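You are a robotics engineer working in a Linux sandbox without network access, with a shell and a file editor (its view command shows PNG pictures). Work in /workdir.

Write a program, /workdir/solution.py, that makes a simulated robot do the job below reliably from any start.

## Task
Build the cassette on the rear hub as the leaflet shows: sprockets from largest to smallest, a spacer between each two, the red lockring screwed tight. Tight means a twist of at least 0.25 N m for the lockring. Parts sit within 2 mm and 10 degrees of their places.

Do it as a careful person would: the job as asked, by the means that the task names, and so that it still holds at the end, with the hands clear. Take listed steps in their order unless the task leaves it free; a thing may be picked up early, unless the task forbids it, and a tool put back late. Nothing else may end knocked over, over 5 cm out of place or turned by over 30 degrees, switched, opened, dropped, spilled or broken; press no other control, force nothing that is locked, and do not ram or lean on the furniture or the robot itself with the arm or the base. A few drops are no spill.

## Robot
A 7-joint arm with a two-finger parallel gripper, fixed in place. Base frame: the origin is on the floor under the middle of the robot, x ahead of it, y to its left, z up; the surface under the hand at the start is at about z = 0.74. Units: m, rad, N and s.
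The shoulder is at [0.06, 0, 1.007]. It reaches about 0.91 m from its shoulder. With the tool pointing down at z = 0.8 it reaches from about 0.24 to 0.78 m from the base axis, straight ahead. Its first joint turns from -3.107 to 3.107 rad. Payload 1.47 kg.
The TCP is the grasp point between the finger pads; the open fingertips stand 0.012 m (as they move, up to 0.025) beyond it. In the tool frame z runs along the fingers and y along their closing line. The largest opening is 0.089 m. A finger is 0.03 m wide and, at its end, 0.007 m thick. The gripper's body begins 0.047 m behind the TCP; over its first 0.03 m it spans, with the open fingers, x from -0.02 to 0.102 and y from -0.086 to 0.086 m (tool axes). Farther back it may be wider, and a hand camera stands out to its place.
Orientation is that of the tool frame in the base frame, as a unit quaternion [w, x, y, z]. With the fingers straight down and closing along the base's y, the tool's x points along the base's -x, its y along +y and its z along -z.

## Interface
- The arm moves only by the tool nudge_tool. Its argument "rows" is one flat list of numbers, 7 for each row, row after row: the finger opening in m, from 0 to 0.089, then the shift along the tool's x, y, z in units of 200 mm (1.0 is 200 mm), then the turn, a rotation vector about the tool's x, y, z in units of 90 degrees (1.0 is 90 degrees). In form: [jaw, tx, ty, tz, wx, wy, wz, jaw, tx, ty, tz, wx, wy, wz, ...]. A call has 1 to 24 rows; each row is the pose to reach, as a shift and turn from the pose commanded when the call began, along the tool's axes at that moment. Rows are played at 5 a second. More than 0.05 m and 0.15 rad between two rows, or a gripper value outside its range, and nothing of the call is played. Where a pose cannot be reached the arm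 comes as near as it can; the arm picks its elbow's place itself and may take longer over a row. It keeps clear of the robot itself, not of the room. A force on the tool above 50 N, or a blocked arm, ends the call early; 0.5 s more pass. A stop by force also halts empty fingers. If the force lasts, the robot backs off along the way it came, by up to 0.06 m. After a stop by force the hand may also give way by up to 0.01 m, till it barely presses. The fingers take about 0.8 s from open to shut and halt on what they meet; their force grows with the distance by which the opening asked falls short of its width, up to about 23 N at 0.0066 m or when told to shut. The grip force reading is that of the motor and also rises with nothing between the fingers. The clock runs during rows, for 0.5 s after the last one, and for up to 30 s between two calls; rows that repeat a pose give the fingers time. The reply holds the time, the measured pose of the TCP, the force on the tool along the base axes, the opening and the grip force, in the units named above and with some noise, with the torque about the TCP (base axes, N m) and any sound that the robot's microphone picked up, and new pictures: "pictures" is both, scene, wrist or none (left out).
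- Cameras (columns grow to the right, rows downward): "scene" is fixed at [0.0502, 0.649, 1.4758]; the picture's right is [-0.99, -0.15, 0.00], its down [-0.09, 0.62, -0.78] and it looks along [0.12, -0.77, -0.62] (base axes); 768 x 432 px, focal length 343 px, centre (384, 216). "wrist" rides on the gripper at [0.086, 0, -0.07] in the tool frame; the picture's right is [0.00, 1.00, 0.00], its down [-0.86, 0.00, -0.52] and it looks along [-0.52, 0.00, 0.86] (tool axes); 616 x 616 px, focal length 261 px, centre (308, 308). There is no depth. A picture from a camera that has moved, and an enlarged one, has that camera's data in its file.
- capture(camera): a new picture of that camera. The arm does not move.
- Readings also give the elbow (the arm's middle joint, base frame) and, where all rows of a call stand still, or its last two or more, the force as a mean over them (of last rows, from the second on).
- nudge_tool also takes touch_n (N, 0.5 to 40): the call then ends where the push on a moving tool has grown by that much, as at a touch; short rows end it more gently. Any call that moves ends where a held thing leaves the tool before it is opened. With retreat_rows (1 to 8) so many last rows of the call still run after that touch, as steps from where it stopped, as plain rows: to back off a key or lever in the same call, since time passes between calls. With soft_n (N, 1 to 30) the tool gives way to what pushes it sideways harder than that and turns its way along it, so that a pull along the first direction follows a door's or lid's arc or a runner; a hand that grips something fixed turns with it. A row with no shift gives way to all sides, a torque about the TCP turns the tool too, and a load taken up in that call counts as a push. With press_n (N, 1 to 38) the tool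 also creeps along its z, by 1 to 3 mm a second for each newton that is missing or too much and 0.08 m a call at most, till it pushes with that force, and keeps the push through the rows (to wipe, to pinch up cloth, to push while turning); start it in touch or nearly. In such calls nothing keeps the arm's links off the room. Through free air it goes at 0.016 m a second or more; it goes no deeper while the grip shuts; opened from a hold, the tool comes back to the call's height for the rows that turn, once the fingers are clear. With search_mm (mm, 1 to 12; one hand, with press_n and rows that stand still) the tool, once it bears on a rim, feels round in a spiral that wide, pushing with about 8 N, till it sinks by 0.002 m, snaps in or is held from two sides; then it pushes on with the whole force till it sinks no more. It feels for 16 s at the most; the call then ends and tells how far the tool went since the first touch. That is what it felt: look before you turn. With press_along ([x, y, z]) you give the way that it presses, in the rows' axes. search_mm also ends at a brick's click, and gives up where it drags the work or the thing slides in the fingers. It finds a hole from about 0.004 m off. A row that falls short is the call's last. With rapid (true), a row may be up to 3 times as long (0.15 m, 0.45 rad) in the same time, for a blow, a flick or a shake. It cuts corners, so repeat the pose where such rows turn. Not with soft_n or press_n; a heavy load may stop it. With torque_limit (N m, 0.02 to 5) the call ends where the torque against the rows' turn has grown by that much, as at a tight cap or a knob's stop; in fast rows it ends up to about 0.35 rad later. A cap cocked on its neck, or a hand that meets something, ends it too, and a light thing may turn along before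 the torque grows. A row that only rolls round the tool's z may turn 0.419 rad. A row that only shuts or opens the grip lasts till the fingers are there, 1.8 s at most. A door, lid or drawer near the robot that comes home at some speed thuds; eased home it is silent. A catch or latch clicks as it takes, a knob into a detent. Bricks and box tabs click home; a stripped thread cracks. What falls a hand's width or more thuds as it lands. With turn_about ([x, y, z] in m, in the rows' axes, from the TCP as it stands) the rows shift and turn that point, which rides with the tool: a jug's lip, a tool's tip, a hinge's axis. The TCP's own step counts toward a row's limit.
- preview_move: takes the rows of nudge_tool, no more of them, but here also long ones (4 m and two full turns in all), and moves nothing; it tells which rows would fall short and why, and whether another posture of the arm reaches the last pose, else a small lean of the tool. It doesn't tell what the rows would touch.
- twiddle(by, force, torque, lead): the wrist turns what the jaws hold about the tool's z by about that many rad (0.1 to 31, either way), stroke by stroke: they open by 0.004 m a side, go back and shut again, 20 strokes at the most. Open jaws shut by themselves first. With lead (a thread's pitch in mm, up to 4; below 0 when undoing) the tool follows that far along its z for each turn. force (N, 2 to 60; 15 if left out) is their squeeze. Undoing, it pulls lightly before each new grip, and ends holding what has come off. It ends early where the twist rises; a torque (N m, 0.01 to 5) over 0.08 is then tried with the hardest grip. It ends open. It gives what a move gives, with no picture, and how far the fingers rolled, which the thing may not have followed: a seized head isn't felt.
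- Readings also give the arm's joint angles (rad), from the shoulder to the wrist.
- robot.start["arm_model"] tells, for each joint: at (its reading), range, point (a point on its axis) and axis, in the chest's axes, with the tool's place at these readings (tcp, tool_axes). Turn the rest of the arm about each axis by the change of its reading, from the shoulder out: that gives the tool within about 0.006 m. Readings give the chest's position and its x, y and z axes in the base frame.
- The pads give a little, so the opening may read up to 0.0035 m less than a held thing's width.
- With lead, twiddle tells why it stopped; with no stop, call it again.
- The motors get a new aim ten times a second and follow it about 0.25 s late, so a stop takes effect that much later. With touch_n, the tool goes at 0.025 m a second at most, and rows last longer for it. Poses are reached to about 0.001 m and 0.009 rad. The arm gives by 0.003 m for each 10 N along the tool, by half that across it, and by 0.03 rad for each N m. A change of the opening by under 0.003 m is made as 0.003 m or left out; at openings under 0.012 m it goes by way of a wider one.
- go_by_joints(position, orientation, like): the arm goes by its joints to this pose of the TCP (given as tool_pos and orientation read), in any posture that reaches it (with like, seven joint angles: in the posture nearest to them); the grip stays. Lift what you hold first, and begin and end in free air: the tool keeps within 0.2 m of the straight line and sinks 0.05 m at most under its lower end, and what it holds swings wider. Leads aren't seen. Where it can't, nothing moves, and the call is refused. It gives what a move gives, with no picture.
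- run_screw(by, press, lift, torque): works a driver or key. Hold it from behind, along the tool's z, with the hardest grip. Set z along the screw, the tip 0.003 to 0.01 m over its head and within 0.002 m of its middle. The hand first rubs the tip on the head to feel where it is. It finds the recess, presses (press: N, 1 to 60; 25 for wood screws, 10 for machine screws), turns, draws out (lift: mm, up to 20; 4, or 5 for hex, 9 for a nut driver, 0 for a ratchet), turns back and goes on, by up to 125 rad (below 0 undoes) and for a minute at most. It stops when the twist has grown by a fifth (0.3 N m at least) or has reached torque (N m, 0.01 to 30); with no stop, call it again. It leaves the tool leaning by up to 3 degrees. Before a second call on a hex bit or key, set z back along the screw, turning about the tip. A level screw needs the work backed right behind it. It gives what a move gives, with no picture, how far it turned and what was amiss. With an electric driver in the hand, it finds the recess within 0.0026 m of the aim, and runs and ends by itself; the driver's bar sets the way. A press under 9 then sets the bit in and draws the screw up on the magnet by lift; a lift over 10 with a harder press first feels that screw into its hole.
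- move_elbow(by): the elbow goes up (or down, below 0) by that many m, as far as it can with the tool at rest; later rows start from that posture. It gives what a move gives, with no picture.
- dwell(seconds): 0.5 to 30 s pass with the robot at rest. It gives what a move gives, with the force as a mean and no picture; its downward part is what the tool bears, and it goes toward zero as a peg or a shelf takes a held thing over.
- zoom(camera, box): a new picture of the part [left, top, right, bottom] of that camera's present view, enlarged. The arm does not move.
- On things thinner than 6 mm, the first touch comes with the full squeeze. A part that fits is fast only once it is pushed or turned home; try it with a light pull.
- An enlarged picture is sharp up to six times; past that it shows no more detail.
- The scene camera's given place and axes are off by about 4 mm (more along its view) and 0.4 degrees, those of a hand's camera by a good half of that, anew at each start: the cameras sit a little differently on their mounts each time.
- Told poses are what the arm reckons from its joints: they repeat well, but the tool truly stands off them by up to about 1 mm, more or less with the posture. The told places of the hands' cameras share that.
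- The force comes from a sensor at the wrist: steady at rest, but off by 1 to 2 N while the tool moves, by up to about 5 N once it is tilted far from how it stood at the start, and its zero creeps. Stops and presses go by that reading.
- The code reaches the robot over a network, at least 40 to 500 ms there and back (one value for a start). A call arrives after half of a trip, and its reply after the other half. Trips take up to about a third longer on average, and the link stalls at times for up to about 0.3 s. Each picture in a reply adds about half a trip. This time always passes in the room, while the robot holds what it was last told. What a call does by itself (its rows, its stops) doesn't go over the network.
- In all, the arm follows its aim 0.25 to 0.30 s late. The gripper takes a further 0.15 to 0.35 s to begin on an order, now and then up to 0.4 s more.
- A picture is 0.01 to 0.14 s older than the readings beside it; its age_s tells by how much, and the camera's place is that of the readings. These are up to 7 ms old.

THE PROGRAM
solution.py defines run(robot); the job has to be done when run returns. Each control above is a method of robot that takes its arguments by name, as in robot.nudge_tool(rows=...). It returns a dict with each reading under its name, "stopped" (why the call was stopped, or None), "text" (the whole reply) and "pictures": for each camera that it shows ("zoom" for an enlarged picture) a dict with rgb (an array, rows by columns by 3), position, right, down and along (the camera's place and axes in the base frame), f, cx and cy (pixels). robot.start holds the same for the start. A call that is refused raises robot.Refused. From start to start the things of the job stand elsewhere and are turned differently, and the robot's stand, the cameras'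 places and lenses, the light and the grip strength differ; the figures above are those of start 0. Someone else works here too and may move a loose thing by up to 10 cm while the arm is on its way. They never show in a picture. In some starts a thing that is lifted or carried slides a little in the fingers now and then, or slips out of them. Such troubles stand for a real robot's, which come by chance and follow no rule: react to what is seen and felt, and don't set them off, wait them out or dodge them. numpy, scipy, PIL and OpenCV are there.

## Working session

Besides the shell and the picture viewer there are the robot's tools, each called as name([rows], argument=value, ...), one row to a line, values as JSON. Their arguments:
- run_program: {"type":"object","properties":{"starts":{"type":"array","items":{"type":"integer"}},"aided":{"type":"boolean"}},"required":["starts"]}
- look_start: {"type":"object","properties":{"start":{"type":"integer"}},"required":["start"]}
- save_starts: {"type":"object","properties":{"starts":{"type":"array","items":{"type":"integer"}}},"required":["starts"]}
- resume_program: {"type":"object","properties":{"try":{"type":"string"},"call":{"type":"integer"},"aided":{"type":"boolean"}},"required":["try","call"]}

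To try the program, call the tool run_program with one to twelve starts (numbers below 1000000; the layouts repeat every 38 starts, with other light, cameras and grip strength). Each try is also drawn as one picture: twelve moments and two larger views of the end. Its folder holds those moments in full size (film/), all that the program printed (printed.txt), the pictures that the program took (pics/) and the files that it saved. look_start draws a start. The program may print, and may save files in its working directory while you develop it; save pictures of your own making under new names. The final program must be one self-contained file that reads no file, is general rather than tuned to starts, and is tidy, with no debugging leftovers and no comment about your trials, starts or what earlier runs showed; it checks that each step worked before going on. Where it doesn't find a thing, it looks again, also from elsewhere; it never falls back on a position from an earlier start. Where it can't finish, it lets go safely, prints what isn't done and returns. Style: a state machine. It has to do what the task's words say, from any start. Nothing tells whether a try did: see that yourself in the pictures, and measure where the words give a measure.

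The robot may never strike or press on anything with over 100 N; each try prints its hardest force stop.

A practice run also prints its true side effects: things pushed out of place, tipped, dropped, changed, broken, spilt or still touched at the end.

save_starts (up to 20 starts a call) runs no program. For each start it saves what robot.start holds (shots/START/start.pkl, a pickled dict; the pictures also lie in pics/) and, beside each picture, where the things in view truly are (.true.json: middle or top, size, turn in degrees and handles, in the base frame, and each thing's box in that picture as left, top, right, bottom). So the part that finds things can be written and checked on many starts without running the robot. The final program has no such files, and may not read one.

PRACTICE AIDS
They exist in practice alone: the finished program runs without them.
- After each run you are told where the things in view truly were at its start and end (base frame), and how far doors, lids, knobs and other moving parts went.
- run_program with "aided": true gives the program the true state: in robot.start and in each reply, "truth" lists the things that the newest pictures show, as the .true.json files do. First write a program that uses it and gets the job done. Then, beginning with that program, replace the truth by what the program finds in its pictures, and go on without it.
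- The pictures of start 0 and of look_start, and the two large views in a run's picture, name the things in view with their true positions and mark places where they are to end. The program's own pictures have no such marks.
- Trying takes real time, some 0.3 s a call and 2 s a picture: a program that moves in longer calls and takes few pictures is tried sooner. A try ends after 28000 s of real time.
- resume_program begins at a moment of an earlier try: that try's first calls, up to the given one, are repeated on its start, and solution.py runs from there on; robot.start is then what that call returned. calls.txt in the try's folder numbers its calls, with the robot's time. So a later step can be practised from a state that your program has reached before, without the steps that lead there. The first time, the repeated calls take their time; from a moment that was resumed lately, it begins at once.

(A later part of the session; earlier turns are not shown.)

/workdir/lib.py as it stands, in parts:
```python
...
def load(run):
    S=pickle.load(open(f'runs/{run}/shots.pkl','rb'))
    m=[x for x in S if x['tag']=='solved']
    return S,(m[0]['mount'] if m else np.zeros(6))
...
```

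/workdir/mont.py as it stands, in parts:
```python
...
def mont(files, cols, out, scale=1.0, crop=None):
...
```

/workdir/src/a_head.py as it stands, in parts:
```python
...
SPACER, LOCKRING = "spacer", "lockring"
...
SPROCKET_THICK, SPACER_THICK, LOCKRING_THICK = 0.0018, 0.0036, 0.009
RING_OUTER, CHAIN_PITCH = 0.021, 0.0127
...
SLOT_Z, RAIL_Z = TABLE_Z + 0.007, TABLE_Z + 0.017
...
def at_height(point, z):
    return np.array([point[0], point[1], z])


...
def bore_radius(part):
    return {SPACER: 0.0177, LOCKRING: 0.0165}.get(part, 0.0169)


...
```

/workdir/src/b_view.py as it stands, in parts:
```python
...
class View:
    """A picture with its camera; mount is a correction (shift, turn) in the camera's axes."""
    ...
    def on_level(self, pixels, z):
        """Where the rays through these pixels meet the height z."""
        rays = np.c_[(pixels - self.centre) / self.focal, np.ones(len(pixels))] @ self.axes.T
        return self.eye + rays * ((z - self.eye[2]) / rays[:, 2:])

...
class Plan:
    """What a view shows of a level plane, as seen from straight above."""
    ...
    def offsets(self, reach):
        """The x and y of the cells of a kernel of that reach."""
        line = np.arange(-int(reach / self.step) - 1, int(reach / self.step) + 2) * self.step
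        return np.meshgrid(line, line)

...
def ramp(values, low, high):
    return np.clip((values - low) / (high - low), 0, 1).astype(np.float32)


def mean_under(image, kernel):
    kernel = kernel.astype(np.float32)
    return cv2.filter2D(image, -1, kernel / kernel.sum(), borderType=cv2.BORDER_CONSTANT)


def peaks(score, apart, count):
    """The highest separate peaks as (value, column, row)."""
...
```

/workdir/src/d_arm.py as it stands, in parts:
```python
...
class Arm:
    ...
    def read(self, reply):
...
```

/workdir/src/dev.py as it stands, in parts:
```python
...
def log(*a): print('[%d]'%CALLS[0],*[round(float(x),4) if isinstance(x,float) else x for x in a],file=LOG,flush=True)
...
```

```bash
cd /workdir && grep -v '^ ' runs/047_start109/log.txt | sed -n '12,75p' | cut -c1-150
```

```text
[53] ring [array([ 0.5532, -0.3049,  0.7588])] [ 0.5499 -0.3011  0.7588]
[53] grip [ 0.  0. -1.] -105.0 0.0327
[59] held 0.0412 0.042
[65] lowered 0.0474 0.0475
[72] felt [ 0.5 -0.1  0. ] 0.013 0.0001
[74] lowered 0.0352 0.0078
[80] pressed -0.0004 0.011
[81] == part 24
[83] sprocket [0.5452 0.1461 0.7981] [-0.004   0.0014 -0.0004] -2.6557 0.4484
[83] grip [ 0.0403  0.0228 -0.9989] 119.478 0.0184
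[93] lowered 0.0491 0.049
[100] felt [1.  0.  0.3] 0.0126 0.0003
[103] lowered 0.026 0.026
[111] pressed 0.0002 0.0134
[112] == part spacer
[114] ring [array([ 0.627 , -0.3244,  0.7588])] [ 0.6232 -0.3195  0.7588]
[114] grip [ 0.  0. -1.] -105.0 0.0327
[120] held 0.0412 0.042
[126] lowered 0.0469 0.0475
[133] felt [ 0.2 -0.2  0. ] 0.0101 0.0013
[139] felt [0.3 2.2 0. ] 0.011 0.0008
[146] felt [-0.7 -2.9  0. ] 0.0099 0.0014
[147] lowered 0.0379 0.0132
[153] pressed -0.0037 0.0131
[154] snap not home
[158] pressed 0.0 0.0168
[159] == part 21
[161] sprocket [0.502  0.1215 0.7919] [-0.0048  0.0014 -0.0005] -2.4424 0.3925
[161] grip [ 0.0371  0.021  -0.9991] 119.4621 0.0308
[171] lowered 0.0492 0.049
[178] felt [ 0.8  0.  -0.4] 0.0126 0.0004
[180] lowered 0.0284 0.0273
[188] pressed -0.0001 0.0185
[189] == part spacer
[191] ring [array([ 0.5343, -0.3776,  0.7588])] [ 0.5311 -0.3732  0.7588]
[191] grip [ 0.  0. -1.] -105.0 0.0327
[197] held 0.0412 0.042
[203] lowered 0.0475 0.0475
[210] felt [ 0.4 -0.1  0. ] 0.0129 0.0001
[212] lowered 0.0358 0.0186
[218] pressed -0.0015 0.0207
[219] == part 18
[221] sprocket [0.5637 0.0132 0.7862] [-0.0055  0.0014 -0.0001] -2.5447 0.4046
[221] grip [ 0.0386  0.0219 -0.999 ] 119.5173 0.0204
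[231] lowered 0.0486 0.049
[238] felt [-0.1  0.   0. ] 0.0126 0.0003
[240] lowered 0.0329 0.0327
[248] pressed -0.0005 0.0235
[249] == part spacer
[251] ring [array([ 0.6078, -0.3963,  0.7588])] [ 0.6045 -0.3917  0.7588]
[251] grip [ 0.  0. -1.] -105.0 0.0327
[257] held 0.0412 0.042
[263] lowered 0.047 0.0475
[270] felt [ 0.5 -0.   0. ] 0.013 0.0001
[272] lowered 0.0308 0.024
[278] pressed -0.0016 0.026
[279] == part 16
[281] sprocket [ 0.522  -0.0107  0.7823] [-0.0048  0.0019 -0.    ] 0.1211 0.4381
[281] grip [-0.0018 -0.001  -1.    ] 119.3855 0.0678
[291] lowered 0.0489 0.049
[298] felt [0.1 0.  0.5] 0.0125 0.0003
[300] lowered 0.0378 0.0381
[308] pressed -0.0005 0.0289
[309] == part spacer
```

```bash
cd /workdir && sed -n '124,158p' runs/047_start109/trace.txt | cut -c1-215; cat lib.py | head -40; cat mont.py
```

```text
124 go_by_joints {}  -> 268.9 [0.6104, -0.1494, 0.9754] F [0.0, 0.0, -0.5] T [-0.01, 0.0, -0.02] w 0.0412 J [-0.291, 0.333, 0.031, 1.59, -0.01, 1.216, -1.042]  
125 nudge_tool {} (4, [0.0, 0.0, 0.0, 40.7, 0.0, 0.0, 0.0]) -> 270.4 [0.6108, -0.1495, 0.934] F [0.44, -0.09, -0.45] T [0.02, 0.06, 0.0] w 0.0412 J   
126 nudge_tool {'touch_n': 2.0} (18, [0.0, 0.0, 0.0, 17.5, 0.0, 0.0, 0.0]) -> 274.6 [0.611, -0.1497, 0.9162] F [0.4, -0.1, -0.1] T [0.0, 0.07, 0.0] w 0.0412 J   
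127 nudge_tool {} (3, [0.0, 0.0, 0.0, 0.0, 0.0, 0.0, 0.0]) -> 275.9 [0.611, -0.1497, 0.9165] F [0.17, -0.09, 0.04] T [0.0, 0.03, 0.0] w 0.0412 J   
128 nudge_tool {'touch_n': 1.5} (22, [0.0, 25.6, 4.6, 0.0, 0.0, 0.0, 0.0]) -> 278.6 [0.6182, -0.144, 0.9172] F [-0.2, -0.1, -0.1] T [-0.02, 0.02, -0.01] w 0.0412 J  stopped in row 10: the force on the tool changed b
129 nudge_tool {} (4, [0.0, -9.5, -1.7, 0.0, 0.0, 0.0, 0.0]) -> 280.0 [0.6106, -0.1496, 0.9169] F [0.31, 0.08, -0.22] T [-0.03, 0.07, -0.01] w 0.0412 J   
130 nudge_tool {'touch_n': 1.5} (22, [0.0, -8.8, -24.5, 0.0, 0.0, 0.0, 0.0]) -> 282.7 [0.6015, -0.1456, 0.9173] F [0.4, -0.2, -0.1] T [0.02, 0.02, 0.0] w 0.0412 J  stopped in row 10: the force on the tool changed by
131 nudge_tool {} (4, [0.0, 3.3, 9.3, 0.0, 0.0, 0.0, 0.0]) -> 284.2 [0.6104, -0.1501, 0.917] F [-0.06, 0.15, -0.1] T [-0.08, -0.04, -0.01] w 0.0412 J   
132 nudge_tool {'touch_n': 1.5} (22, [0.0, -16.8, 19.8, 0.0, 0.0, 0.0, 0.0]) -> 286.8 [0.6119, -0.1597, 0.9174] F [0.3, -0.1, 0.0] T [0.0, 0.06, 0.0] w 0.0412 J  stopped in row 10: the force on the tool changed by a
133 nudge_tool {} (5, [0.0, 6.5, -7.7, 0.0, 0.0, 0.0, 0.0]) -> 288.5 [0.6105, -0.149, 0.9169] F [0.42, -0.17, -0.48] T [0.01, 0.09, 0.0] w 0.0412 J   
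134 nudge_tool {'touch_n': 1.5} (22, [0.0, 25.6, 4.6, 0.0, 0.0, 0.0, 0.0]) -> 291.3 [0.6185, -0.1438, 0.9175] F [-0.1, 0.0, -0.1] T [-0.02, 0.0, 0.0] w 0.0412 J  stopped in row 11: the force on the tool changed by a
135 nudge_tool {} (4, [0.0, -9.8, -1.8, 0.0, 0.0, 0.0, 0.0]) -> 292.8 [0.6102, -0.1497, 0.9169] F [0.32, -0.06, -0.03] T [0.0, 0.05, 0.0] w 0.0412 J   
136 nudge_tool {'touch_n': 1.5} (22, [0.0, -8.8, -24.5, 0.0, 0.0, 0.0, 0.0]) -> 296.1 [0.5986, -0.1441, 0.9175] F [1.0, -0.4, -0.7] T [-0.03, 0.07, 0.0] w 0.0412 J  stopped in row 13: the force on the tool changed b
137 nudge_tool {} (5, [0.0, 4.4, 12.3, 0.0, 0.0, 0.0, 0.0]) -> 297.7 [0.6107, -0.1492, 0.9169] F [0.03, -0.18, -0.41] T [0.03, 0.03, 0.0] w 0.0412 J   
138 nudge_tool {'touch_n': 1.5} (22, [0.0, -16.8, 19.8, 0.0, 0.0, 0.0, 0.0]) -> 300.3 [0.6119, -0.1587, 0.9169] F [0.2, 0.7, -0.1] T [0.0, 0.03, 0.0] w 0.0412 J  stopped in row 10: the force on the tool changed by a
139 nudge_tool {} (4, [0.0, 5.9, -6.9, 0.0, 0.0, 0.0, 0.0]) -> 301.8 [0.6109, -0.1501, 0.9165] F [-0.04, -0.02, -0.45] T [0.01, -0.02, -0.01] w 0.0412 J   
140 nudge_tool {} (3, [0.0, -0.3, -2.2, 0.0, 0.0, 0.0, 0.0]) -> 303.1 [0.6088, -0.1481, 0.9166] F [-0.23, -0.12, -0.77] T [0.0, -0.03, 0.0] w 0.0412 J   
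141 nudge_tool {'touch_n': 1.5} (22, [0.0, 25.6, 4.6, 0.0, 0.0, 0.0, 0.0]) -> 305.9 [0.6172, -0.1424, 0.9169] F [-0.9, -0.5, -0.1] T [-0.01, -0.02, -0.01] w 0.0412 J  stopped in row 11: the force on the tool changed
142 nudge_tool {} (5, [0.0, -10.2, -1.8, 0.0, 0.0, 0.0, 0.0]) -> 307.5 [0.6082, -0.1483, 0.9165] F [0.41, -0.15, -0.57] T [0.01, 0.12, -0.01] w 0.0412 J   
143 nudge_tool {'touch_n': 1.5} (22, [0.0, -8.8, -24.5, 0.0, 0.0, 0.0, 0.0]) -> 309.7 [0.6024, -0.1455, 0.9169] F [0.1, 0.0, -0.1] T [0.0, 0.02, -0.01] w 0.0412 J  stopped in row 8: the force on the tool changed by 
144 nudge_tool {} (4, [0.0, 2.3, 6.5, 0.0, 0.0, 0.0, 0.0]) -> 311.2 [0.608, -0.1488, 0.9172] F [-0.27, 0.45, -0.48] T [-0.12, -0.03, 0.0] w 0.0412 J   
145 nudge_tool {'touch_n': 1.5} (22, [0.0, -16.8, 19.8, 0.0, 0.0, 0.0, 0.0]) -> 314.0 [0.6095, -0.1593, 0.9173] F [0.1, 0.4, 0.2] T [-0.08, 0.04, 0.0] w 0.0412 J  stopped in row 11: the force on the tool changed by 
146 nudge_tool {} (5, [0.0, 7.7, -7.9, 0.4, 0.2, -0.2, 0.1]) -> 315.7 [0.6097, -0.1479, 0.9166] F [0.08, -0.21, -0.31] T [0.04, 0.04, 0.0] w 0.0412 J   
147 nudge_tool {'touch_n': 2.5} (22, [0.0, -0.5, -0.2, 21.4, 0.0, 0.0, 0.0]) -> 318.8 [0.6095, -0.1482, 0.9072] F [0.1, 0.2, 0.2] T [-0.02, 0.04, 0.0] w 0.0412 J  stopped in row 13: the force on the tool changed by 
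148 nudge_tool {} (3, [53.2, 0.0, 0.0, 0.0, 0.0, 0.0, 0.0]) -> 320.5 [0.6095, -0.1482, 0.9072] F [0.15, 0.07, -0.24] T [-0.03, 0.02, -0.01] w 0.0532 J   
149 nudge_tool {} (4, [53.2, -0.2, -0.1, -29.2, 0.0, 0.0, 0.0]) -> 321.9 [0.6093, -0.1481, 0.9364] F [-0.17, -0.14, -0.5] T [0.05, 0.02, -0.01] w 0.0532 J   
150 nudge_tool {} (17, [38.0, -0.5, 1.9, -0.1, 0.2, 0.3, 100.2]) -> 326.0 [0.6102, -0.1491, 0.9365] F [0.24, 0.06, -0.2] T [0.02, 0.05, 0.0] w 0.0384 J   
151 nudge_tool {'touch_n': 3.0} (22, [38.0, -0.0, -0.0, 25.9, 0.0, 0.0, 0.0]) -> 331.0 [0.6104, -0.1496, 0.9109] F [0.5, 0.2, 0.1] T [-0.04, 0.08, 0.0] w 0.0384 J   
152 nudge_tool {'touch_n': 3.0} (22, [38.0, -0.0, -0.0, 25.9, 0.0, 0.0, 0.0]) -> 336.0 [0.6106, -0.1495, 0.8896] F [0.1, 0.3, 0.4] T [-0.04, 0.07, 0.01] w 0.0384 J  stopped in row 22: the force on the tool changed b
153 nudge_tool {} (4, [38.0, 0.0, 0.0, -46.9, 0.0, 0.0, 0.0]) -> 337.4 [0.6103, -0.1496, 0.9369] F [-0.1, 0.22, -0.3] T [-0.06, 0.05, -0.01] w 0.0384 J   
154 zoom {'camera': 'wrist'}  -> None None F None T None w None J   
155 nudge_tool {} (16, [38.0, -0.0, -0.0, 0.0, 0.0, -0.0, -90.0]) -> 341.4 [0.6099, -0.1496, 0.9369] F [0.09, 0.2, -0.38] T [-0.03, 0.0, 0.0] w 0.0384 J   
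156 nudge_tool {'touch_n': 3.0} (22, [38.0, 0.0, 0.0, 25.9, 0.0, 0.0, 0.0]) -> 346.5 [0.6102, -0.1501, 0.9102] F [0.3, 0.1, -0.1] T [-0.02, 0.05, 0.0] w 0.0384 J   
157 nudge_tool {'touch_n': 3.0} (22, [38.0, 0.0, 0.0, 25.9, 0.0, 0.0, 0.0]) -> 350.8 [0.6108, -0.1493, 0.8933] F [0.0, 0.4, 1.1] T [-0.05, 0.0, 0.0] w 0.0384 J  stopped in row 18: the force on the tool changed by as
158 nudge_tool {} (4, [38.0, -0.0, -0.0, -43.2, 0.0, 0.0, 0.0]) -> 352.2 [0.6098, -0.1497, 0.936] F [-0.03, 0.23, -0.13] T [0.0, 0.04, -0.01] w 0.0384 J   
import pickle,glob,sys,time
exec(''.join(open(p).read() for p in sorted(glob.glob('/workdir/src/*.py')) if 'dev' not in p and not p.startswith('/workdir/src/z')))
from mont import mont
np.set_printoptions(precision=4,suppress=True,linewidth=170)
def load(run):
    S=pickle.load(open(f'runs/{run}/shots.pkl','rb'))
    m=[x for x in S if x['tag']=='solved']
    return S,(m[0]['mount'] if m else np.zeros(6))
def rectv(v,c,ex,ey,hx,hy,res):
    X,Y=np.meshgrid(np.arange(-hx,hx,res),np.arange(hy,-hy,-res))
    return np.clip(v.warp(c+X[...,None]*ex+Y[...,None]*ey),0,255).astype(np.uint8)[...,::-1].copy()
def bgr(v): return v.picture['rgb'][...,::-1].copy()
def dots(im,px,col=(0,255,0),r=1):
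    for p in np.reshape(px,(-1,2)): cv2.circle(im,(int((p[0]-.5)*16),int((p[1]-.5)*16)),int(r*16),col,-1,cv2.LINE_AA,4)
    return im
import sys, cv2, numpy as np
def mont(files, cols, out, scale=1.0, crop=None):
    ims=[]
    for f in files:
        im=cv2.imread(f) if isinstance(f,str) else f
        if crop: im=im[crop[1]:crop[3],crop[0]:crop[2]]
        if scale!=1: im=cv2.resize(im,None,fx=scale,fy=scale,interpolation=cv2.INTER_AREA if scale<1 else cv2.INTER_CUBIC)
        ims.append(im)
    h=max(i.shape[0] for i in ims); w=max(i.shape[1] for i in ims)
    rows=(len(ims)+cols-1)//cols
    M=np.zeros((rows*h,cols*w,3),np.uint8)
    for k,i in enumerate(ims):
        M[k//cols*h:k//cols*h+i.shape[0],k%cols*w:k%cols*w+i.shape[1]]=i
    cv2.imwrite(out,M)
```

```bash
cd /workdir && cat > snaps.py <<'E'
from lib import *
# snaps.py run:call,call ... -> v/snaps.png
ims=[]
for a in sys.argv[1:]:
    run,calls=a.split(':'); S,_=load(run)
    Z=[x for x in S if x['tag']=='zoom']
    for c in calls.split(','):
        x=min(Z,key=lambda x:abs(x['call']-int(c))); im=x['pic']['rgb'][...,::-1]; h=im.shape[0]
        im=cv2.resize(im[h//8:-h//8,h//8:-h//8],(400,400),interpolation=cv2.INTER_AREA); cv2.putText(im,f"{run[4:]} {x['call']}",(4,16),0,.55,(0,255,0),2); ims.append(im)
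mont(ims,3 if len(ims)<10 else 4,'v/snaps.png')
E
for s in 80 97 98 106; do echo $s $(grep snap runs/047_start$s/log.txt | cut -d' ' -f1 | tr -d '\n'); done; python3 snaps.py 047_start109:154 047_start80:90,95 047_start97:140,146,152 047_start98:210,290 047_start106:90
```

```text
80 [100][104][109][114][119][124][129][137][141][146][151][156][161][166][174]
97 [146][150][155][160][165][170][175][183][188][193][198][203][208][213][221][226][231][236][241][246][313][318][323][328][333][338]
98 [227][232][237][242][309][314][319]
106 [94][99]
```

View /workdir/v/snaps.png

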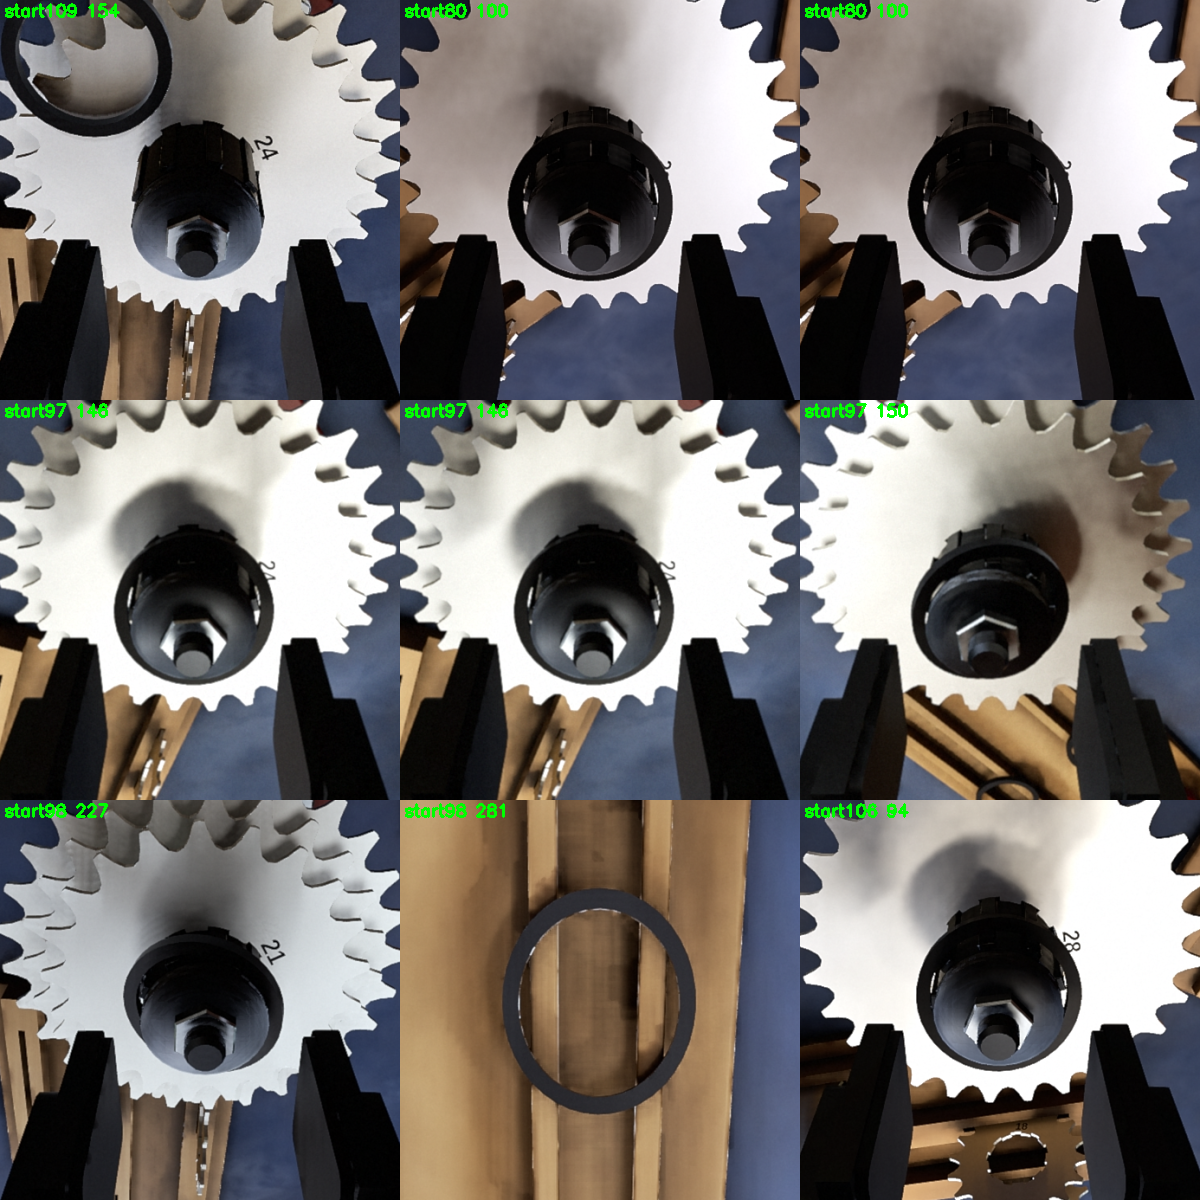

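```bash
cd /workdir && grep -E 'survey|\] ring' runs/047_start90/log.txt | cut -c1-150; grep -h survey runs/047_start*/log.txt | awk '{printf "%s/%s ", $(NF-1), $NF}'; echo; sed -n '283,292p;348,353p' runs/047_start92/trace.txt | cut -c1-330; python3 snaps.py 047_start90:4,5,55 047_start109:4,5 047_start80:5
```

```text
[5] survey [0.566 0.138 0.75 ] [0.498 0.498 0.75 ] 2 1
[53] ring [array([0.5295, 0.2198, 0.7588])] [0.5295 0.2213 0.7588]
[115] ring [array([0.6064, 0.1459, 0.7588])] [0.6049 0.1478 0.7588]
[498] ring [array([0.6104, 0.0739, 0.7615])] [0.6065 0.0732 0.7615]
5/1 5/1 5/1 5/1 5/1 5/1 5/1 5/1 2/1 5/1 5/1 5/1 
283 nudge_tool {'touch_n': 3.0} (9, [24.0, -0.0, 0.0, 24.8, 0.0, 0.0, 0.0]) -> 658.3 [0.7129, 0.0297, 0.826] F [0.6, 0.1, 0.6] T [0.0, 0.11, 0.01] w 0.0246 J   
284 nudge_tool {} (3, [0.0, 0.0, 0.0, 0.0, 0.0, 0.0, 0.0]) -> 660.2 [0.713, 0.0297, 0.8264] F [0.46, 0.06, 0.6] T [0.02, 0.06, 0.01] w 0.002 J   
285 nudge_tool {} (7, [0.0, -0.0, 0.0, -25.0, 0.0, 0.0, 0.0]) -> 662.4 [0.7129, 0.0298, 0.8522] F [0.27, 0.1, 0.06] T [0.06, 0.04, 0.0] w 0.002 J   
286 nudge_tool {} (10, [0.0, -0.0, -0.7, -178.2, 0.0, 0.0, 0.0]) -> 665.1 [0.7134, 0.0296, 1.0303] F [0.08, 0.03, 0.49] T [0.02, 0.07, 0.0] w 0.002 J   
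287 go_by_joints REFUSED it found no way there; nothing moved
288 go_by_joints REFUSED it found no way there; nothing moved
289 nudge_tool {} (14, [0.0, -21.1, -49.1, 0.2, 5.1, 50.7, 61.3]) -> 667.1 [0.7037, 0.0214, 1.0295] F [0.5, 0.1, 0.1] T [0.0, 0.06, 0.01] w 0.002 J   
290 go_by_joints {}  -> 668.5 [0.7131, 0.0303, 1.0298] F [0.3, -0.1, 0.2] T [0.02, 0.04, 0.0] w 0.002 J [0.016, 0.77, 0.072, 0.749, -0.051, 1.63, -1.97]  
291 nudge_tool {'touch_n': 3.0} (22, [0.0, 0.0, 0.4, 108.9, 0.0, 0.0, 0.0]) -> 673.6 [0.7132, 0.0301, 0.921] F [0.4, 0.1, 0.2] T [0.0, 0.05, 0.01] w 0.002 J   
292 nudge_tool {'touch_n': 3.0} (13, [0.0, 0.0, 0.2, 64.3, 0.0, 0.0, 0.0]) -> 677.0 [0.7132, 0.0297, 0.8566] F [0.3, 0.1, 0.2] T [0.0, 0.04, 0.0] w 0.002 J   
348 nudge_tool {} (3, [0.0, 0.0, 0.0, 0.0, 0.0, 0.0, 0.0]) -> 801.0 [0.7074, 0.0261, 0.8264] F [0.48, 0.02, 0.67] T [0.03, 0.07, -0.05] w 0.002 J   
349 nudge_tool {} (7, [0.0, -0.0, 0.0, -25.0, 0.0, 0.0, 0.0]) -> 803.1 [0.7056, 0.0254, 0.8514] F [0.39, 0.05, 0.13] T [-0.01, 0.08, 0.01] w 0.002 J   
350 nudge_tool {} (10, [0.0, -0.0, 14.1, -178.4, 0.0, 0.0, 0.0]) -> 805.9 [0.7061, 0.0254, 1.0302] F [0.17, -0.02, 0.55] T [0.01, 0.06, 0.01] w 0.002 J   
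351 go_by_joints REFUSED it found no way there; nothing moved
352 go_by_joints {}  -> 808.2 [0.6717, -0.0198, 1.0302] F [0.7, -0.3, 0.2] T [0.0, 0.06, 0.03] w 0.002 J [-0.34, 0.579, 0.021, 1.239, 0.792, 1.573, -1.244]  
353 go_by_joints {}  -> 810.3 [0.6815, -0.1823, 1.0303] F [0.3, 0.1, 0.0] T [-0.01, 0.0, -0.03] w 0.002 J [-0.7, 0.602, 0.038, 1.609, 1.576, 1.527, -0.642]  
```

View /workdir/v/snaps.png

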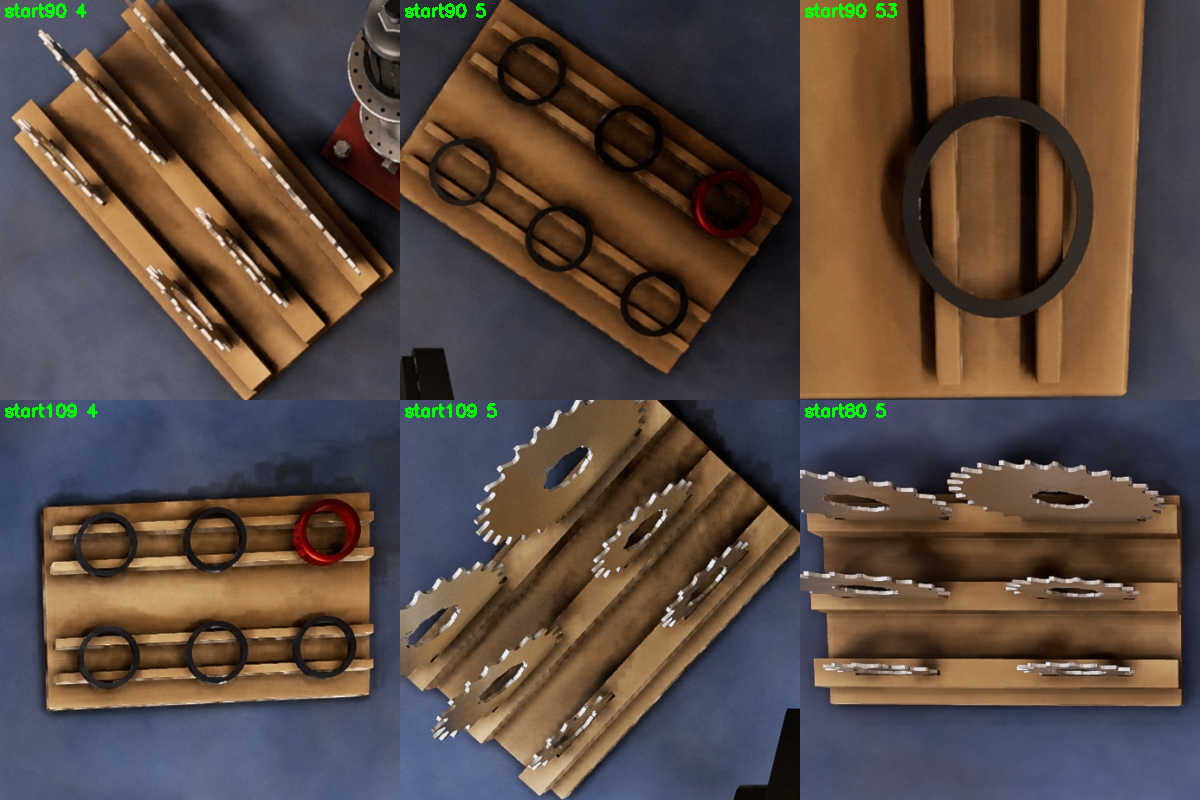

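```bash
cd /workdir && python3 rep.py 035 60 | sed 's/|L.*//' | cut -c1-260; python3 rep.py 034 60 | sed 's/|L.*//' | cut -c1-300; python3 - <<'E'
import glob,re,numpy as np
for b in ('035','047'):
    out=[]
    for d in sorted(glob.glob(f'runs/{b}_start*')):
        L=open(d+'/log.txt').read().replace('\n ',' ').splitlines(); part=None; k=0; row=[]
        for l in L:
            if '== part' in l: part=l.split()[-1]; felt=None
            if part=='spacer':
                n=[float(x) for x in re.findall(r'-?\d+\.\d*(?:e-?\d+)?',l)]
                if ' felt ' in l and n: felt=n
                if 'lowered' in l and n[-1]<.04 and felt: row.append('%.1f,%.1f r%.1f>%.0f'%(felt[0],felt[1],felt[3]*1e3,n[0]*1e3))
        print(d[5:],' | '.join(row))
E
```

```text
035_start39 |28 |s slid(1,2,-0) [72]!axle not felt gap24.4 |24 slid(1,0,5) |s |21 |s |18 slid(0,0,6) |s |16 slid(0,-0,6) |s |14 slid(1,-0,7) 
035_start44 |28 |s |24 |s |21 slid(1,-0,3) |s |18 slid(0,-0,2) |s |16 slid(-1,0,2) |s |14 slid(0,0,2) 
035_start45 |28 |s |24 |s |21 |s |18 |s |16 |s |14 
035_start49 |28 |s |24 |s |21 |s |18 |s |16 gap11.7 |s |14 
035_start53 |28 |s |24 |s |21 slid(2,-0,0) |s |18 |s |16 |s |14 
035_start55 |28 [21]TROUBLE find_sprocket the sprocket is not in its slot [ 0.50 |28 [27]TROUBLE find_sprocket the sprocket is not in its slot [ 0.50 |28 low39.8 gap33.6 |s |24 |s |21 slid(-0,0,2) |s |18 |s |16 slid(-1,0,2) |s |14 
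035_start56 |28 |s |24 slid(-0,0,5) |s |21 |s |18 slid(0,0,5) |s [250]!axle not felt |16 |s |14 slid(0,0,6) 
035_start57 |28 |s |24 low39.6 |s |21 |s |18 |s |16 |s |14 
034_start3 |28 |s gap-3.8 [81]TROUBLE press_home the part is not on the hub [ 0.6101 -0.10 |s gap3.5 gap3.5 gap3.4 gap3.4 gap3.3 gap3.2 [147]TROUBLE press_home the part does not go home [ 0.6098 -0.100 gap3.2 gap3.4 gap3.3 gap3.7 gap3.5 gap3.3 [190]TROUBLE press_home the part does not go home [ 0.61
034_start8 |28 clr52 |s |24 |s |21 |s |18 |s |16 |s |14 
034_start13 |28 clr66 slid(1,0,3) |s |24 |s [129]!axle not felt gap-0.9 |21 |s |18 |s gap-1.0 [259]TROUBLE press_home the part is not on the hub [ 0.6107 -0.10 |s gap3.2 gap3.4 gap3.2 gap3.3 gap3.3 gap3.3 [325]TROUBLE press_home the part does not go home [ 0.6109 -0.099 gap3.1 gap2.7 gap3.3 gap2.9 g
034_start24 |28 [21]TROUBLE find_sprocket the sprocket is not in its slot [ 0.41 |28 clr42 |s |24 |s |21 |s |18 |s [270]TROUBLE press_home the arm was stopped on its way [ 0.6598 - |16 |s |14 
035_start39 0.9,1.6 r16.4>30 | -1.8,0.3 r13.1>17 | -1.7,0.4 r13.1>22 | -1.3,0.4 r13.1>28 | -1.5,0.4 r13.1>33
035_start44 -0.0,0.2 r13.0>12 | 0.0,0.0 r13.0>18 | -0.1,0.1 r13.0>24 | 0.0,0.0 r13.1>29 | 0.2,0.1 r12.9>34
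035_start45 -0.9,-0.6 r13.1>12 | -1.0,-0.5 r13.2>17 | -0.8,-0.5 r13.2>23 | -1.0,-0.5 r13.1>28 | -1.1,-0.7 r13.2>34
035_start49 -0.5,-0.3 r13.2>14 | -0.5,-0.4 r13.1>18 | -0.3,-0.3 r13.1>23 | -0.5,-0.2 r13.1>29 | -0.5,-0.3 r13.2>34
035_start53 -0.1,0.2 r13.0>12 | 1.0,0.2 r13.1>33 | 0.8,0.3 r13.1>23 | 1.1,0.1 r13.1>29 | 0.2,0.1 r13.2>34
035_start55 1.7,-0.1 r12.9>12 | 1.3,-0.2 r13.0>18 | 1.4,-0.0 r13.1>23 | 1.4,0.1 r13.0>29 | 1.5,0.1 r13.0>34
035_start56 1.4,-0.7 r13.6>26 | 0.3,0.3 r13.1>18 | 0.4,0.4 r13.0>23 | 0.3,0.3 r13.1>34
035_start57 -1.0,0.2 r13.1>12 | -1.1,0.3 r13.1>18 | -1.9,0.2 r13.2>23 | -0.9,0.5 r13.0>29 | -1.5,0.2 r13.1>34
047_start101 2.2,0.2 r13.0>14 | 2.4,-0.1 r13.0>20 | 1.5,0.0 r12.9>25 | 1.7,0.6 r12.8>34 | 0.9,-0.1 r12.9>36
047_start102 0.9,0.4 r12.8>14 | 1.0,0.2 r12.8>20 | 1.0,0.4 r12.8>26 | 1.2,0.6 r12.8>31 | 1.1,0.2 r12.8>36
047_start105 -0.5,0.7 r13.0>14 | -0.5,0.9 r13.0>19 | -0.6,0.7 r13.0>25 | -0.5,0.7 r13.1>30 | -0.4,0.8 r13.0>36
047_start106 -0.4,2.5 r10.2>42 | 0.3,-0.6 r13.0>20 | -0.5,-0.4 r13.1>25 | -0.2,-0.9 r13.1>31 | -0.1,-0.8 r12.9>36
047_start109 0.5,-0.1 r13.0>35 | -0.7,-2.9 r9.9>38 | 0.4,-0.1 r12.9>36 | 0.5,-0.0 r13.0>31 | 1.3,-0.2 r12.8>37
047_start80 -2.4,-2.2 r12.2>43 | -2.7,0.4 r12.0>42 | -0.8,0.4 r12.8>20 | 0.1,0.2 r12.6>25 | -0.0,0.4 r12.6>31 | -0.6,0.3 r12.8>36
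047_start84 -0.0,0.7 r13.0>14 | -0.6,0.8 r13.0>19 | -0.0,0.7 r13.1>25 | -0.0,0.7 r13.0>30 | -0.1,0.5 r13.1>36
047_start88 -1.3,-0.4 r12.9>35 | -1.1,-0.6 r12.9>20 | -2.2,-0.2 r13.0>25 | -1.6,-0.6 r12.8>31 | -0.8,-0.6 r12.7>36
047_start90 -1.4,-0.2 r12.9>15 | -1.8,-0.1 r13.0>20 | -0.8,0.1 r13.0>20 | -0.7,0.1 r13.0>37
047_start92 0.8,0.0 r13.0>14 | 0.4,0.1 r13.1>20 | 0.5,0.2 r13.1>25 | 1.0,-0.2 r13.1>31 | -0.3,0.8 r12.8>36
047_start97 0.7,0.1 r12.8>15 | 0.8,-0.2 r13.0>36 | 2.3,0.8 r12.1>38 | -0.2,0.3 r12.7>31 | 0.2,0.3 r12.7>37
047_start98 -0.7,0.1 r12.8>14 | -1.5,0.2 r12.8>20 | -0.0,-0.4 r10.7>38 | 2.0,0.6 r12.0>34 | -1.2,1.5 r12.8>36
```

```bash
cd /workdir && cat > t11.py <<'E'
from lib import *
import re
# ring scores in survey zooms and close zooms
def scores(view,part,middle,half,step,colourf):
    level = RAIL_Z + (LOCKRING_THICK / 2 if part == LOCKRING else SPACER_THICK)
    plan = Plan(view, at_height(middle, level), half, step)
    colour=colourf(plan)
    radius, inner = np.hypot(*plan.offsets(0.027)), bore_radius(part)
    band = ramp(radius, inner - step, inner + step) * ramp(-radius, -RING_OUTER - step, step - RING_OUTER)
    beside = (abs(radius - (inner + RING_OUTER) / 2) < 0.007) * (1 - band)
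    score = mean_under(colour, band) - mean_under(colour, beside)
    return np.array([p[0] for p in peaks(score,.03/step,7)])
def rb(plan):
    r,g,b=np.log(plan.rgb+6).transpose(2,0,1); return r-b
def new(plan):
    w=rb(plan); ref=np.median(w[plan.wood>.5]) if (plan.wood>.5).any() else 1.0
    return ramp(-abs(w-.15*ref),-.65*ref,-.25*ref)*plan.seen*(1-plan.red)
for d in sorted(glob.glob('runs/047_*')+glob.glob('runs/037_*')):
    S,_=load(d[5:]); t=[l for l in open(d+'/log.txt') if 'survey' in l][0]; n=[float(x) for x in re.findall(r'-?\d+\.\d*',t)]; board=np.array(n[:3]); rack=np.array(n[3:6])
    Z=[View(x['pic']) for x in S if x['tag']=='zoom' and x['call']<=5]
    mid=lambda v:v.on_level(np.array([[308.,308]]),.75)[0]
    v=min(Z,key=lambda v:np.linalg.norm(mid(v)-board)); u=max(Z,key=lambda v:np.linalg.norm(mid(v)-board))
    P=Plan(v,at_height(board,.76),.14,.001)
    np.set_printoptions(precision=2)
    print(d[9:],'wood %.2f'%np.median(rb(P)[P.wood>.5]),scores(v,SPACER,board,.14,.001,lambda p:p.grey)[[0,4,5]],scores(v,SPACER,board,.14,.001,new)[[0,4,5]],'rack',scores(u,SPACER,rack,.14,.001,new)[:1],'L',scores(v,LOCKRING,board,.14,.001,lambda p:p.red)[:2])
E
python3 t11.py
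```

```text
start42 wood 0.83 [0.73 0.65 0.19] [0.75 0.68 0.2 ] rack [0.17] L [0.62 0.22]
start52 wood 0.87 [0.72 0.42 0.13] [0.76 0.53 0.14] rack [0.24] L [0.5  0.11]
start101 wood 0.74 [0.77 0.73 0.16] [0.77 0.72 0.16] rack [0.18] L [0.55 0.1 ]
start102 wood 0.81 [0.74 0.66 0.17] [0.74 0.68 0.17] rack [0.18] L [0.52 0.09]
start105 wood 0.83 [0.73 0.66 0.15] [0.74 0.7  0.17] rack [0.16] L [0.51 0.11]
start106 wood 0.75 [0.81 0.76 0.2 ] [0.81 0.76 0.2 ] rack [0.17] L [0.65 0.26]
start109 wood 0.79 [0.77 0.73 0.16] [0.77 0.74 0.17] rack [0.19] L [0.51 0.09]
start80 wood 0.64 [0.79 0.69 0.19] [0.79 0.72 0.19] rack [0.17] L [0.6 0.2]
start84 wood 0.88 [0.67 0.59 0.13] [0.71 0.63 0.13] rack [0.22] L [0.58 0.09]
start88 wood 0.81 [0.78 0.73 0.15] [0.78 0.74 0.16] rack [0.29] L [0.56 0.09]
start90 wood 1.05 [0.5  0.25 0.17] [0.65 0.48 0.17] rack [0.2] L [0.42 0.14]Traceback (most recent call last):
  File "/workdir/t11.py", line 22, in <module>
    v=min(Z,key=lambda v:np.linalg.norm(mid(v)-board)); u=max(Z,key=lambda v:np.linalg.norm(mid(v)-board))
ValueError: min() iterable argument is empty
```

```bash
cd /workdir && grep -n "def pick_ring" -A42 src_v2/e_job.py | cut -c1-170; grep -n "def carry_ring" -A36 src_v2/e_job.py | cut -c1-170 | head -60; grep -n "AXLE_LEVEL\b" src_v2/a_head.py
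```

```text
186:    def pick_ring(self):
187-        arm, ring = self.arm, self.found
188-        for pinch, tool in self.ring_grips(ring):
189-            if (hand_clearance(pinch, tool, RING_JAW, self.hub) > STACK_RADIUS + 0.004
190-                    and arm.reaches(pinch, tool) and arm.reaches(pinch + UP * 0.025, tool)):
191-                break
192-        else:
193-            raise Trouble("a ring is out of reach")
194-        log("ring grip", pinch - ring, tool[:, 2], wrap(bearing(tool[:, 0]) - self.board[1]) / DEG, hand_clearance(pinch, tool, RING_JAW, self.hub))  #dev
195-        arm.jaw = RING_JAW
196-        arm.hover(pinch, tool)
197-        ready = pinch + UP * 0.025
198-        near = at_height(pinch, CLEAR_Z)
199-        arm.go(near, arm.leaned(near, tool))
200-        if not arm.move(ready, tool, 0.005, touch_n=3.0) or arm.feel(pinch, 3.0, 0.003):
201-            raise Trouble("the fingers met something")
202-        arm.grasp(2 * RING_OUTER)
203-        self.grip = tool.T @ (ring - pinch), tool.T @ axes(-UP, tool[:, 0])
204-        self.taken = pinch, tool
205-        arm.go(ready, step=0.005)
206-        arm.rise(TRAVEL_Z)
207-        return self.fit_ring
208-
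209-    # ------------------------------------------------------------ at the hub
210-
211-    def over_hub(self, height):
212-        """The pose of the tool that holds the part on the hub's axis, this high over the flange."""
213-        tool = self.frame @ self.grip[1].T
214-        return self.hub + UP * height - tool @ self.grip[0], tool
215-
216-    def held_point(self):
217-        return self.arm.position + self.arm.axes @ self.grip[0] - self.hub
218-
219-    def shift_grip(self, shift):
220-        """Notes that the held part lies off by this much from where it was thought to be."""
221-        self.grip = self.grip[0] + self.arm.aim_axes.T @ shift, self.grip[1]
222-
223-    def lower_to(self, height, push):
224-        """Lowers the held part along the hub. Tells the height of a touch, or None."""
225-        return self.held_point()[2] if self.arm.feel(self.over_hub(height)[0], push) else None
226-
227-    def centre_on_axle(self, level, bore, angles):
228-        """Touches the axle with the held part's bore in three directions and corrects the grip.
25:AXLE_RADIUS, AXLE_LEVEL = 0.005, 0.049
```

```bash
cd /workdir && sed -n '172,185p' src_v2/e_job.py | cut -c1-170; grep -n "def fit_ring" -A24 src_v2/e_job.py | cut -c1-170; grep -n "RING_" src_v2/e_job.py | head -5; sed -n '/lowered/,+0p' runs/047_start98/log.txt | head -0; grep -E "^(20[3-9]|21[0-9]|22[0-2]) " runs/047_start98/trace.txt | grep touch_n | cut -c1-170
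```

```text
        go below the ring where they stand beside the rails."""
        rails = self.board[1]
        grips = []
        for swing in np.r_[0, 8, -8, np.arange(30, 345, 30)] * DEG:
            for lean in np.array([0, 6, -6, 12, -12, 18, -18, 24, -24]) * DEG:
                flat = axes(-UP, heading(rails + swing))
                depth = 0.004 if abs(np.sin(swing)) < 0.2 else -0.0005
                depth = min(depth, 0.007 - thickness(self.part) + SPACER_THICK) - 0.015 * abs(np.sin(lean))
                tool = flat @ turn([0, lean, 0])
                position = ring - UP * depth - tool[:, 2] * fingertip(2 * RING_OUTER)
                if depth + thickness(self.part) > 0.001:
                    grips.append((abs(lean) * 0.02 + abs(wrap(swing)) * 0.0002 - depth, position, tool))
        return [grip[1:] for grip in sorted(grips, key=lambda grip: grip[0])]

285:    def fit_ring(self):
286-        arm = self.arm
287-        leaning = abs(self.grip[1][2, 0]) > 0.01
288-        self.frame = axes(-UP, arm.outward(self.hub)) if leaning else turn(UP * np.pi / 2) @ self.hub_tool
289-        level = AXLE_LEVEL - 0.0015
290-        self.on_hub = True
291-        arm.hover(*self.over_hub(level))
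292-        arm.go(*self.over_hub(AXLE_TOP + 0.012))
293-        touch = self.lower_to(level, 2.0)
294-        if touch is not None and touch > AXLE_TOP - 0.002:
295-            raise Trouble("the ring does not find the axle")
296-        bore = LOCKRING_INNER if self.part == LOCKRING else SPACER_INNER
297-        for _ in range(2):
298-            level = level if touch is None or touch < level else touch + 0.004
299-            arm.go(*self.over_hub(level), step=0.005)
300-            felt = self.centre_on_axle(level, bore, self.approach + np.array([0, 120, 240]) * DEG)
301-            touch = self.lower_to(self.top, 2.5)
302-            log("lowered", touch, self.top)  #dev
303-            if not felt or touch is None or touch < THREAD_TOP - 0.0015:
304-                break
305-        arm.set_jaw(RING_JAW)
306-        arm.rise(self.hub[2] + AXLE_TOP + 0.027)
307-        self.rings[self.part] = [ring for ring in self.rings[self.part]
308-                                 if np.linalg.norm(ring - self.found) > 0.01]
309-        return self.press_home
9:RING_JAW = 0.052
16:    return {SPACER: SPACER_THICK, LOCKRING: LOCKRING_THICK}.get(part, SPROCKET_THICK)
20:    return pitch_radius(part) + TOOTH_RISES[0] if part in TEETH else RING_OUTER
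181:                position = ring - UP * depth - tool[:, 2] * fingertip(2 * RING_OUTER)
189:            if (hand_clearance(pinch, tool, RING_JAW, self.hub) > STACK_RADIUS + 0.004
203 nudge_tool {'touch_n': 1.5} (22, [0.0, -6.5, -25.2, 0.0, 0.0, 0.0, 0.0]) -> 438.0 [0.3574, -0.564, 0.9168] F [0.5, -0.7, 0.1] T [0.01, 0.02, 0.01] w 0.0412 J  stopped
205 nudge_tool {'touch_n': 1.5} (22, [0.0, -18.5, 18.2, 0.0, 0.0, 0.0, 0.0]) -> 442.1 [0.3546, -0.5797, 0.9164] F [0.9, 0.3, 0.2] T [0.0, 0.03, 0.0] w 0.0412 J  stopped i
208 nudge_tool {'touch_n': 1.5} (22, [0.0, 25.1, 6.9, 0.0, 0.0, 0.0, 0.0]) -> 446.9 [0.3698, -0.5744, 0.9168] F [-0.7, -0.1, 0.0] T [-0.01, 0.03, 0.01] w 0.0412 J  stoppe
210 nudge_tool {'touch_n': 1.5} (22, [0.0, -6.5, -25.2, 0.0, 0.0, 0.0, 0.0]) -> 451.1 [0.3602, -0.5633, 0.9169] F [0.1, -0.5, 0.1] T [-0.01, 0.03, 0.01] w 0.0412 J  stopp
212 nudge_tool {'touch_n': 1.5} (22, [0.0, -18.5, 18.2, 0.0, 0.0, 0.0, 0.0]) -> 455.6 [0.3559, -0.5812, 0.9168] F [1.0, 0.4, 0.2] T [0.0, 0.04, 0.0] w 0.0412 J  stopped i
214 nudge_tool {'touch_n': 1.5} (22, [0.0, 25.1, 6.9, 0.0, 0.0, 0.0, 0.0]) -> 460.2 [0.3732, -0.5755, 0.9176] F [-0.3, 0.3, 0.3] T [-0.03, 0.03, 0.0] w 0.0412 J  stopped 
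216 nudge_tool {'touch_n': 1.5} (22, [0.0, -6.5, -25.2, 0.0, 0.0, 0.0, 0.0]) -> 464.6 [0.36, -0.5634, 0.9168] F [0.2, -0.6, 0.4] T [-0.02, 0.04, 0.0] w 0.0412 J  stopped 
218 nudge_tool {'touch_n': 1.5} (22, [0.0, -18.5, 18.2, 0.0, 0.0, 0.0, 0.0]) -> 469.1 [0.3559, -0.5813, 0.9167] F [0.7, 0.7, 0.4] T [-0.03, 0.03, 0.0] w 0.0412 J  stopped
220 nudge_tool {'touch_n': 2.5} (22, [0.0, 0.0, 0.0, 21.9, 0.0, 0.0, 0.0]) -> 473.8 [0.3624, -0.5727, 0.9073] F [0.2, 0.2, 0.9] T [-0.02, 0.05, 0.01] w 0.0412 J  stopped 
```

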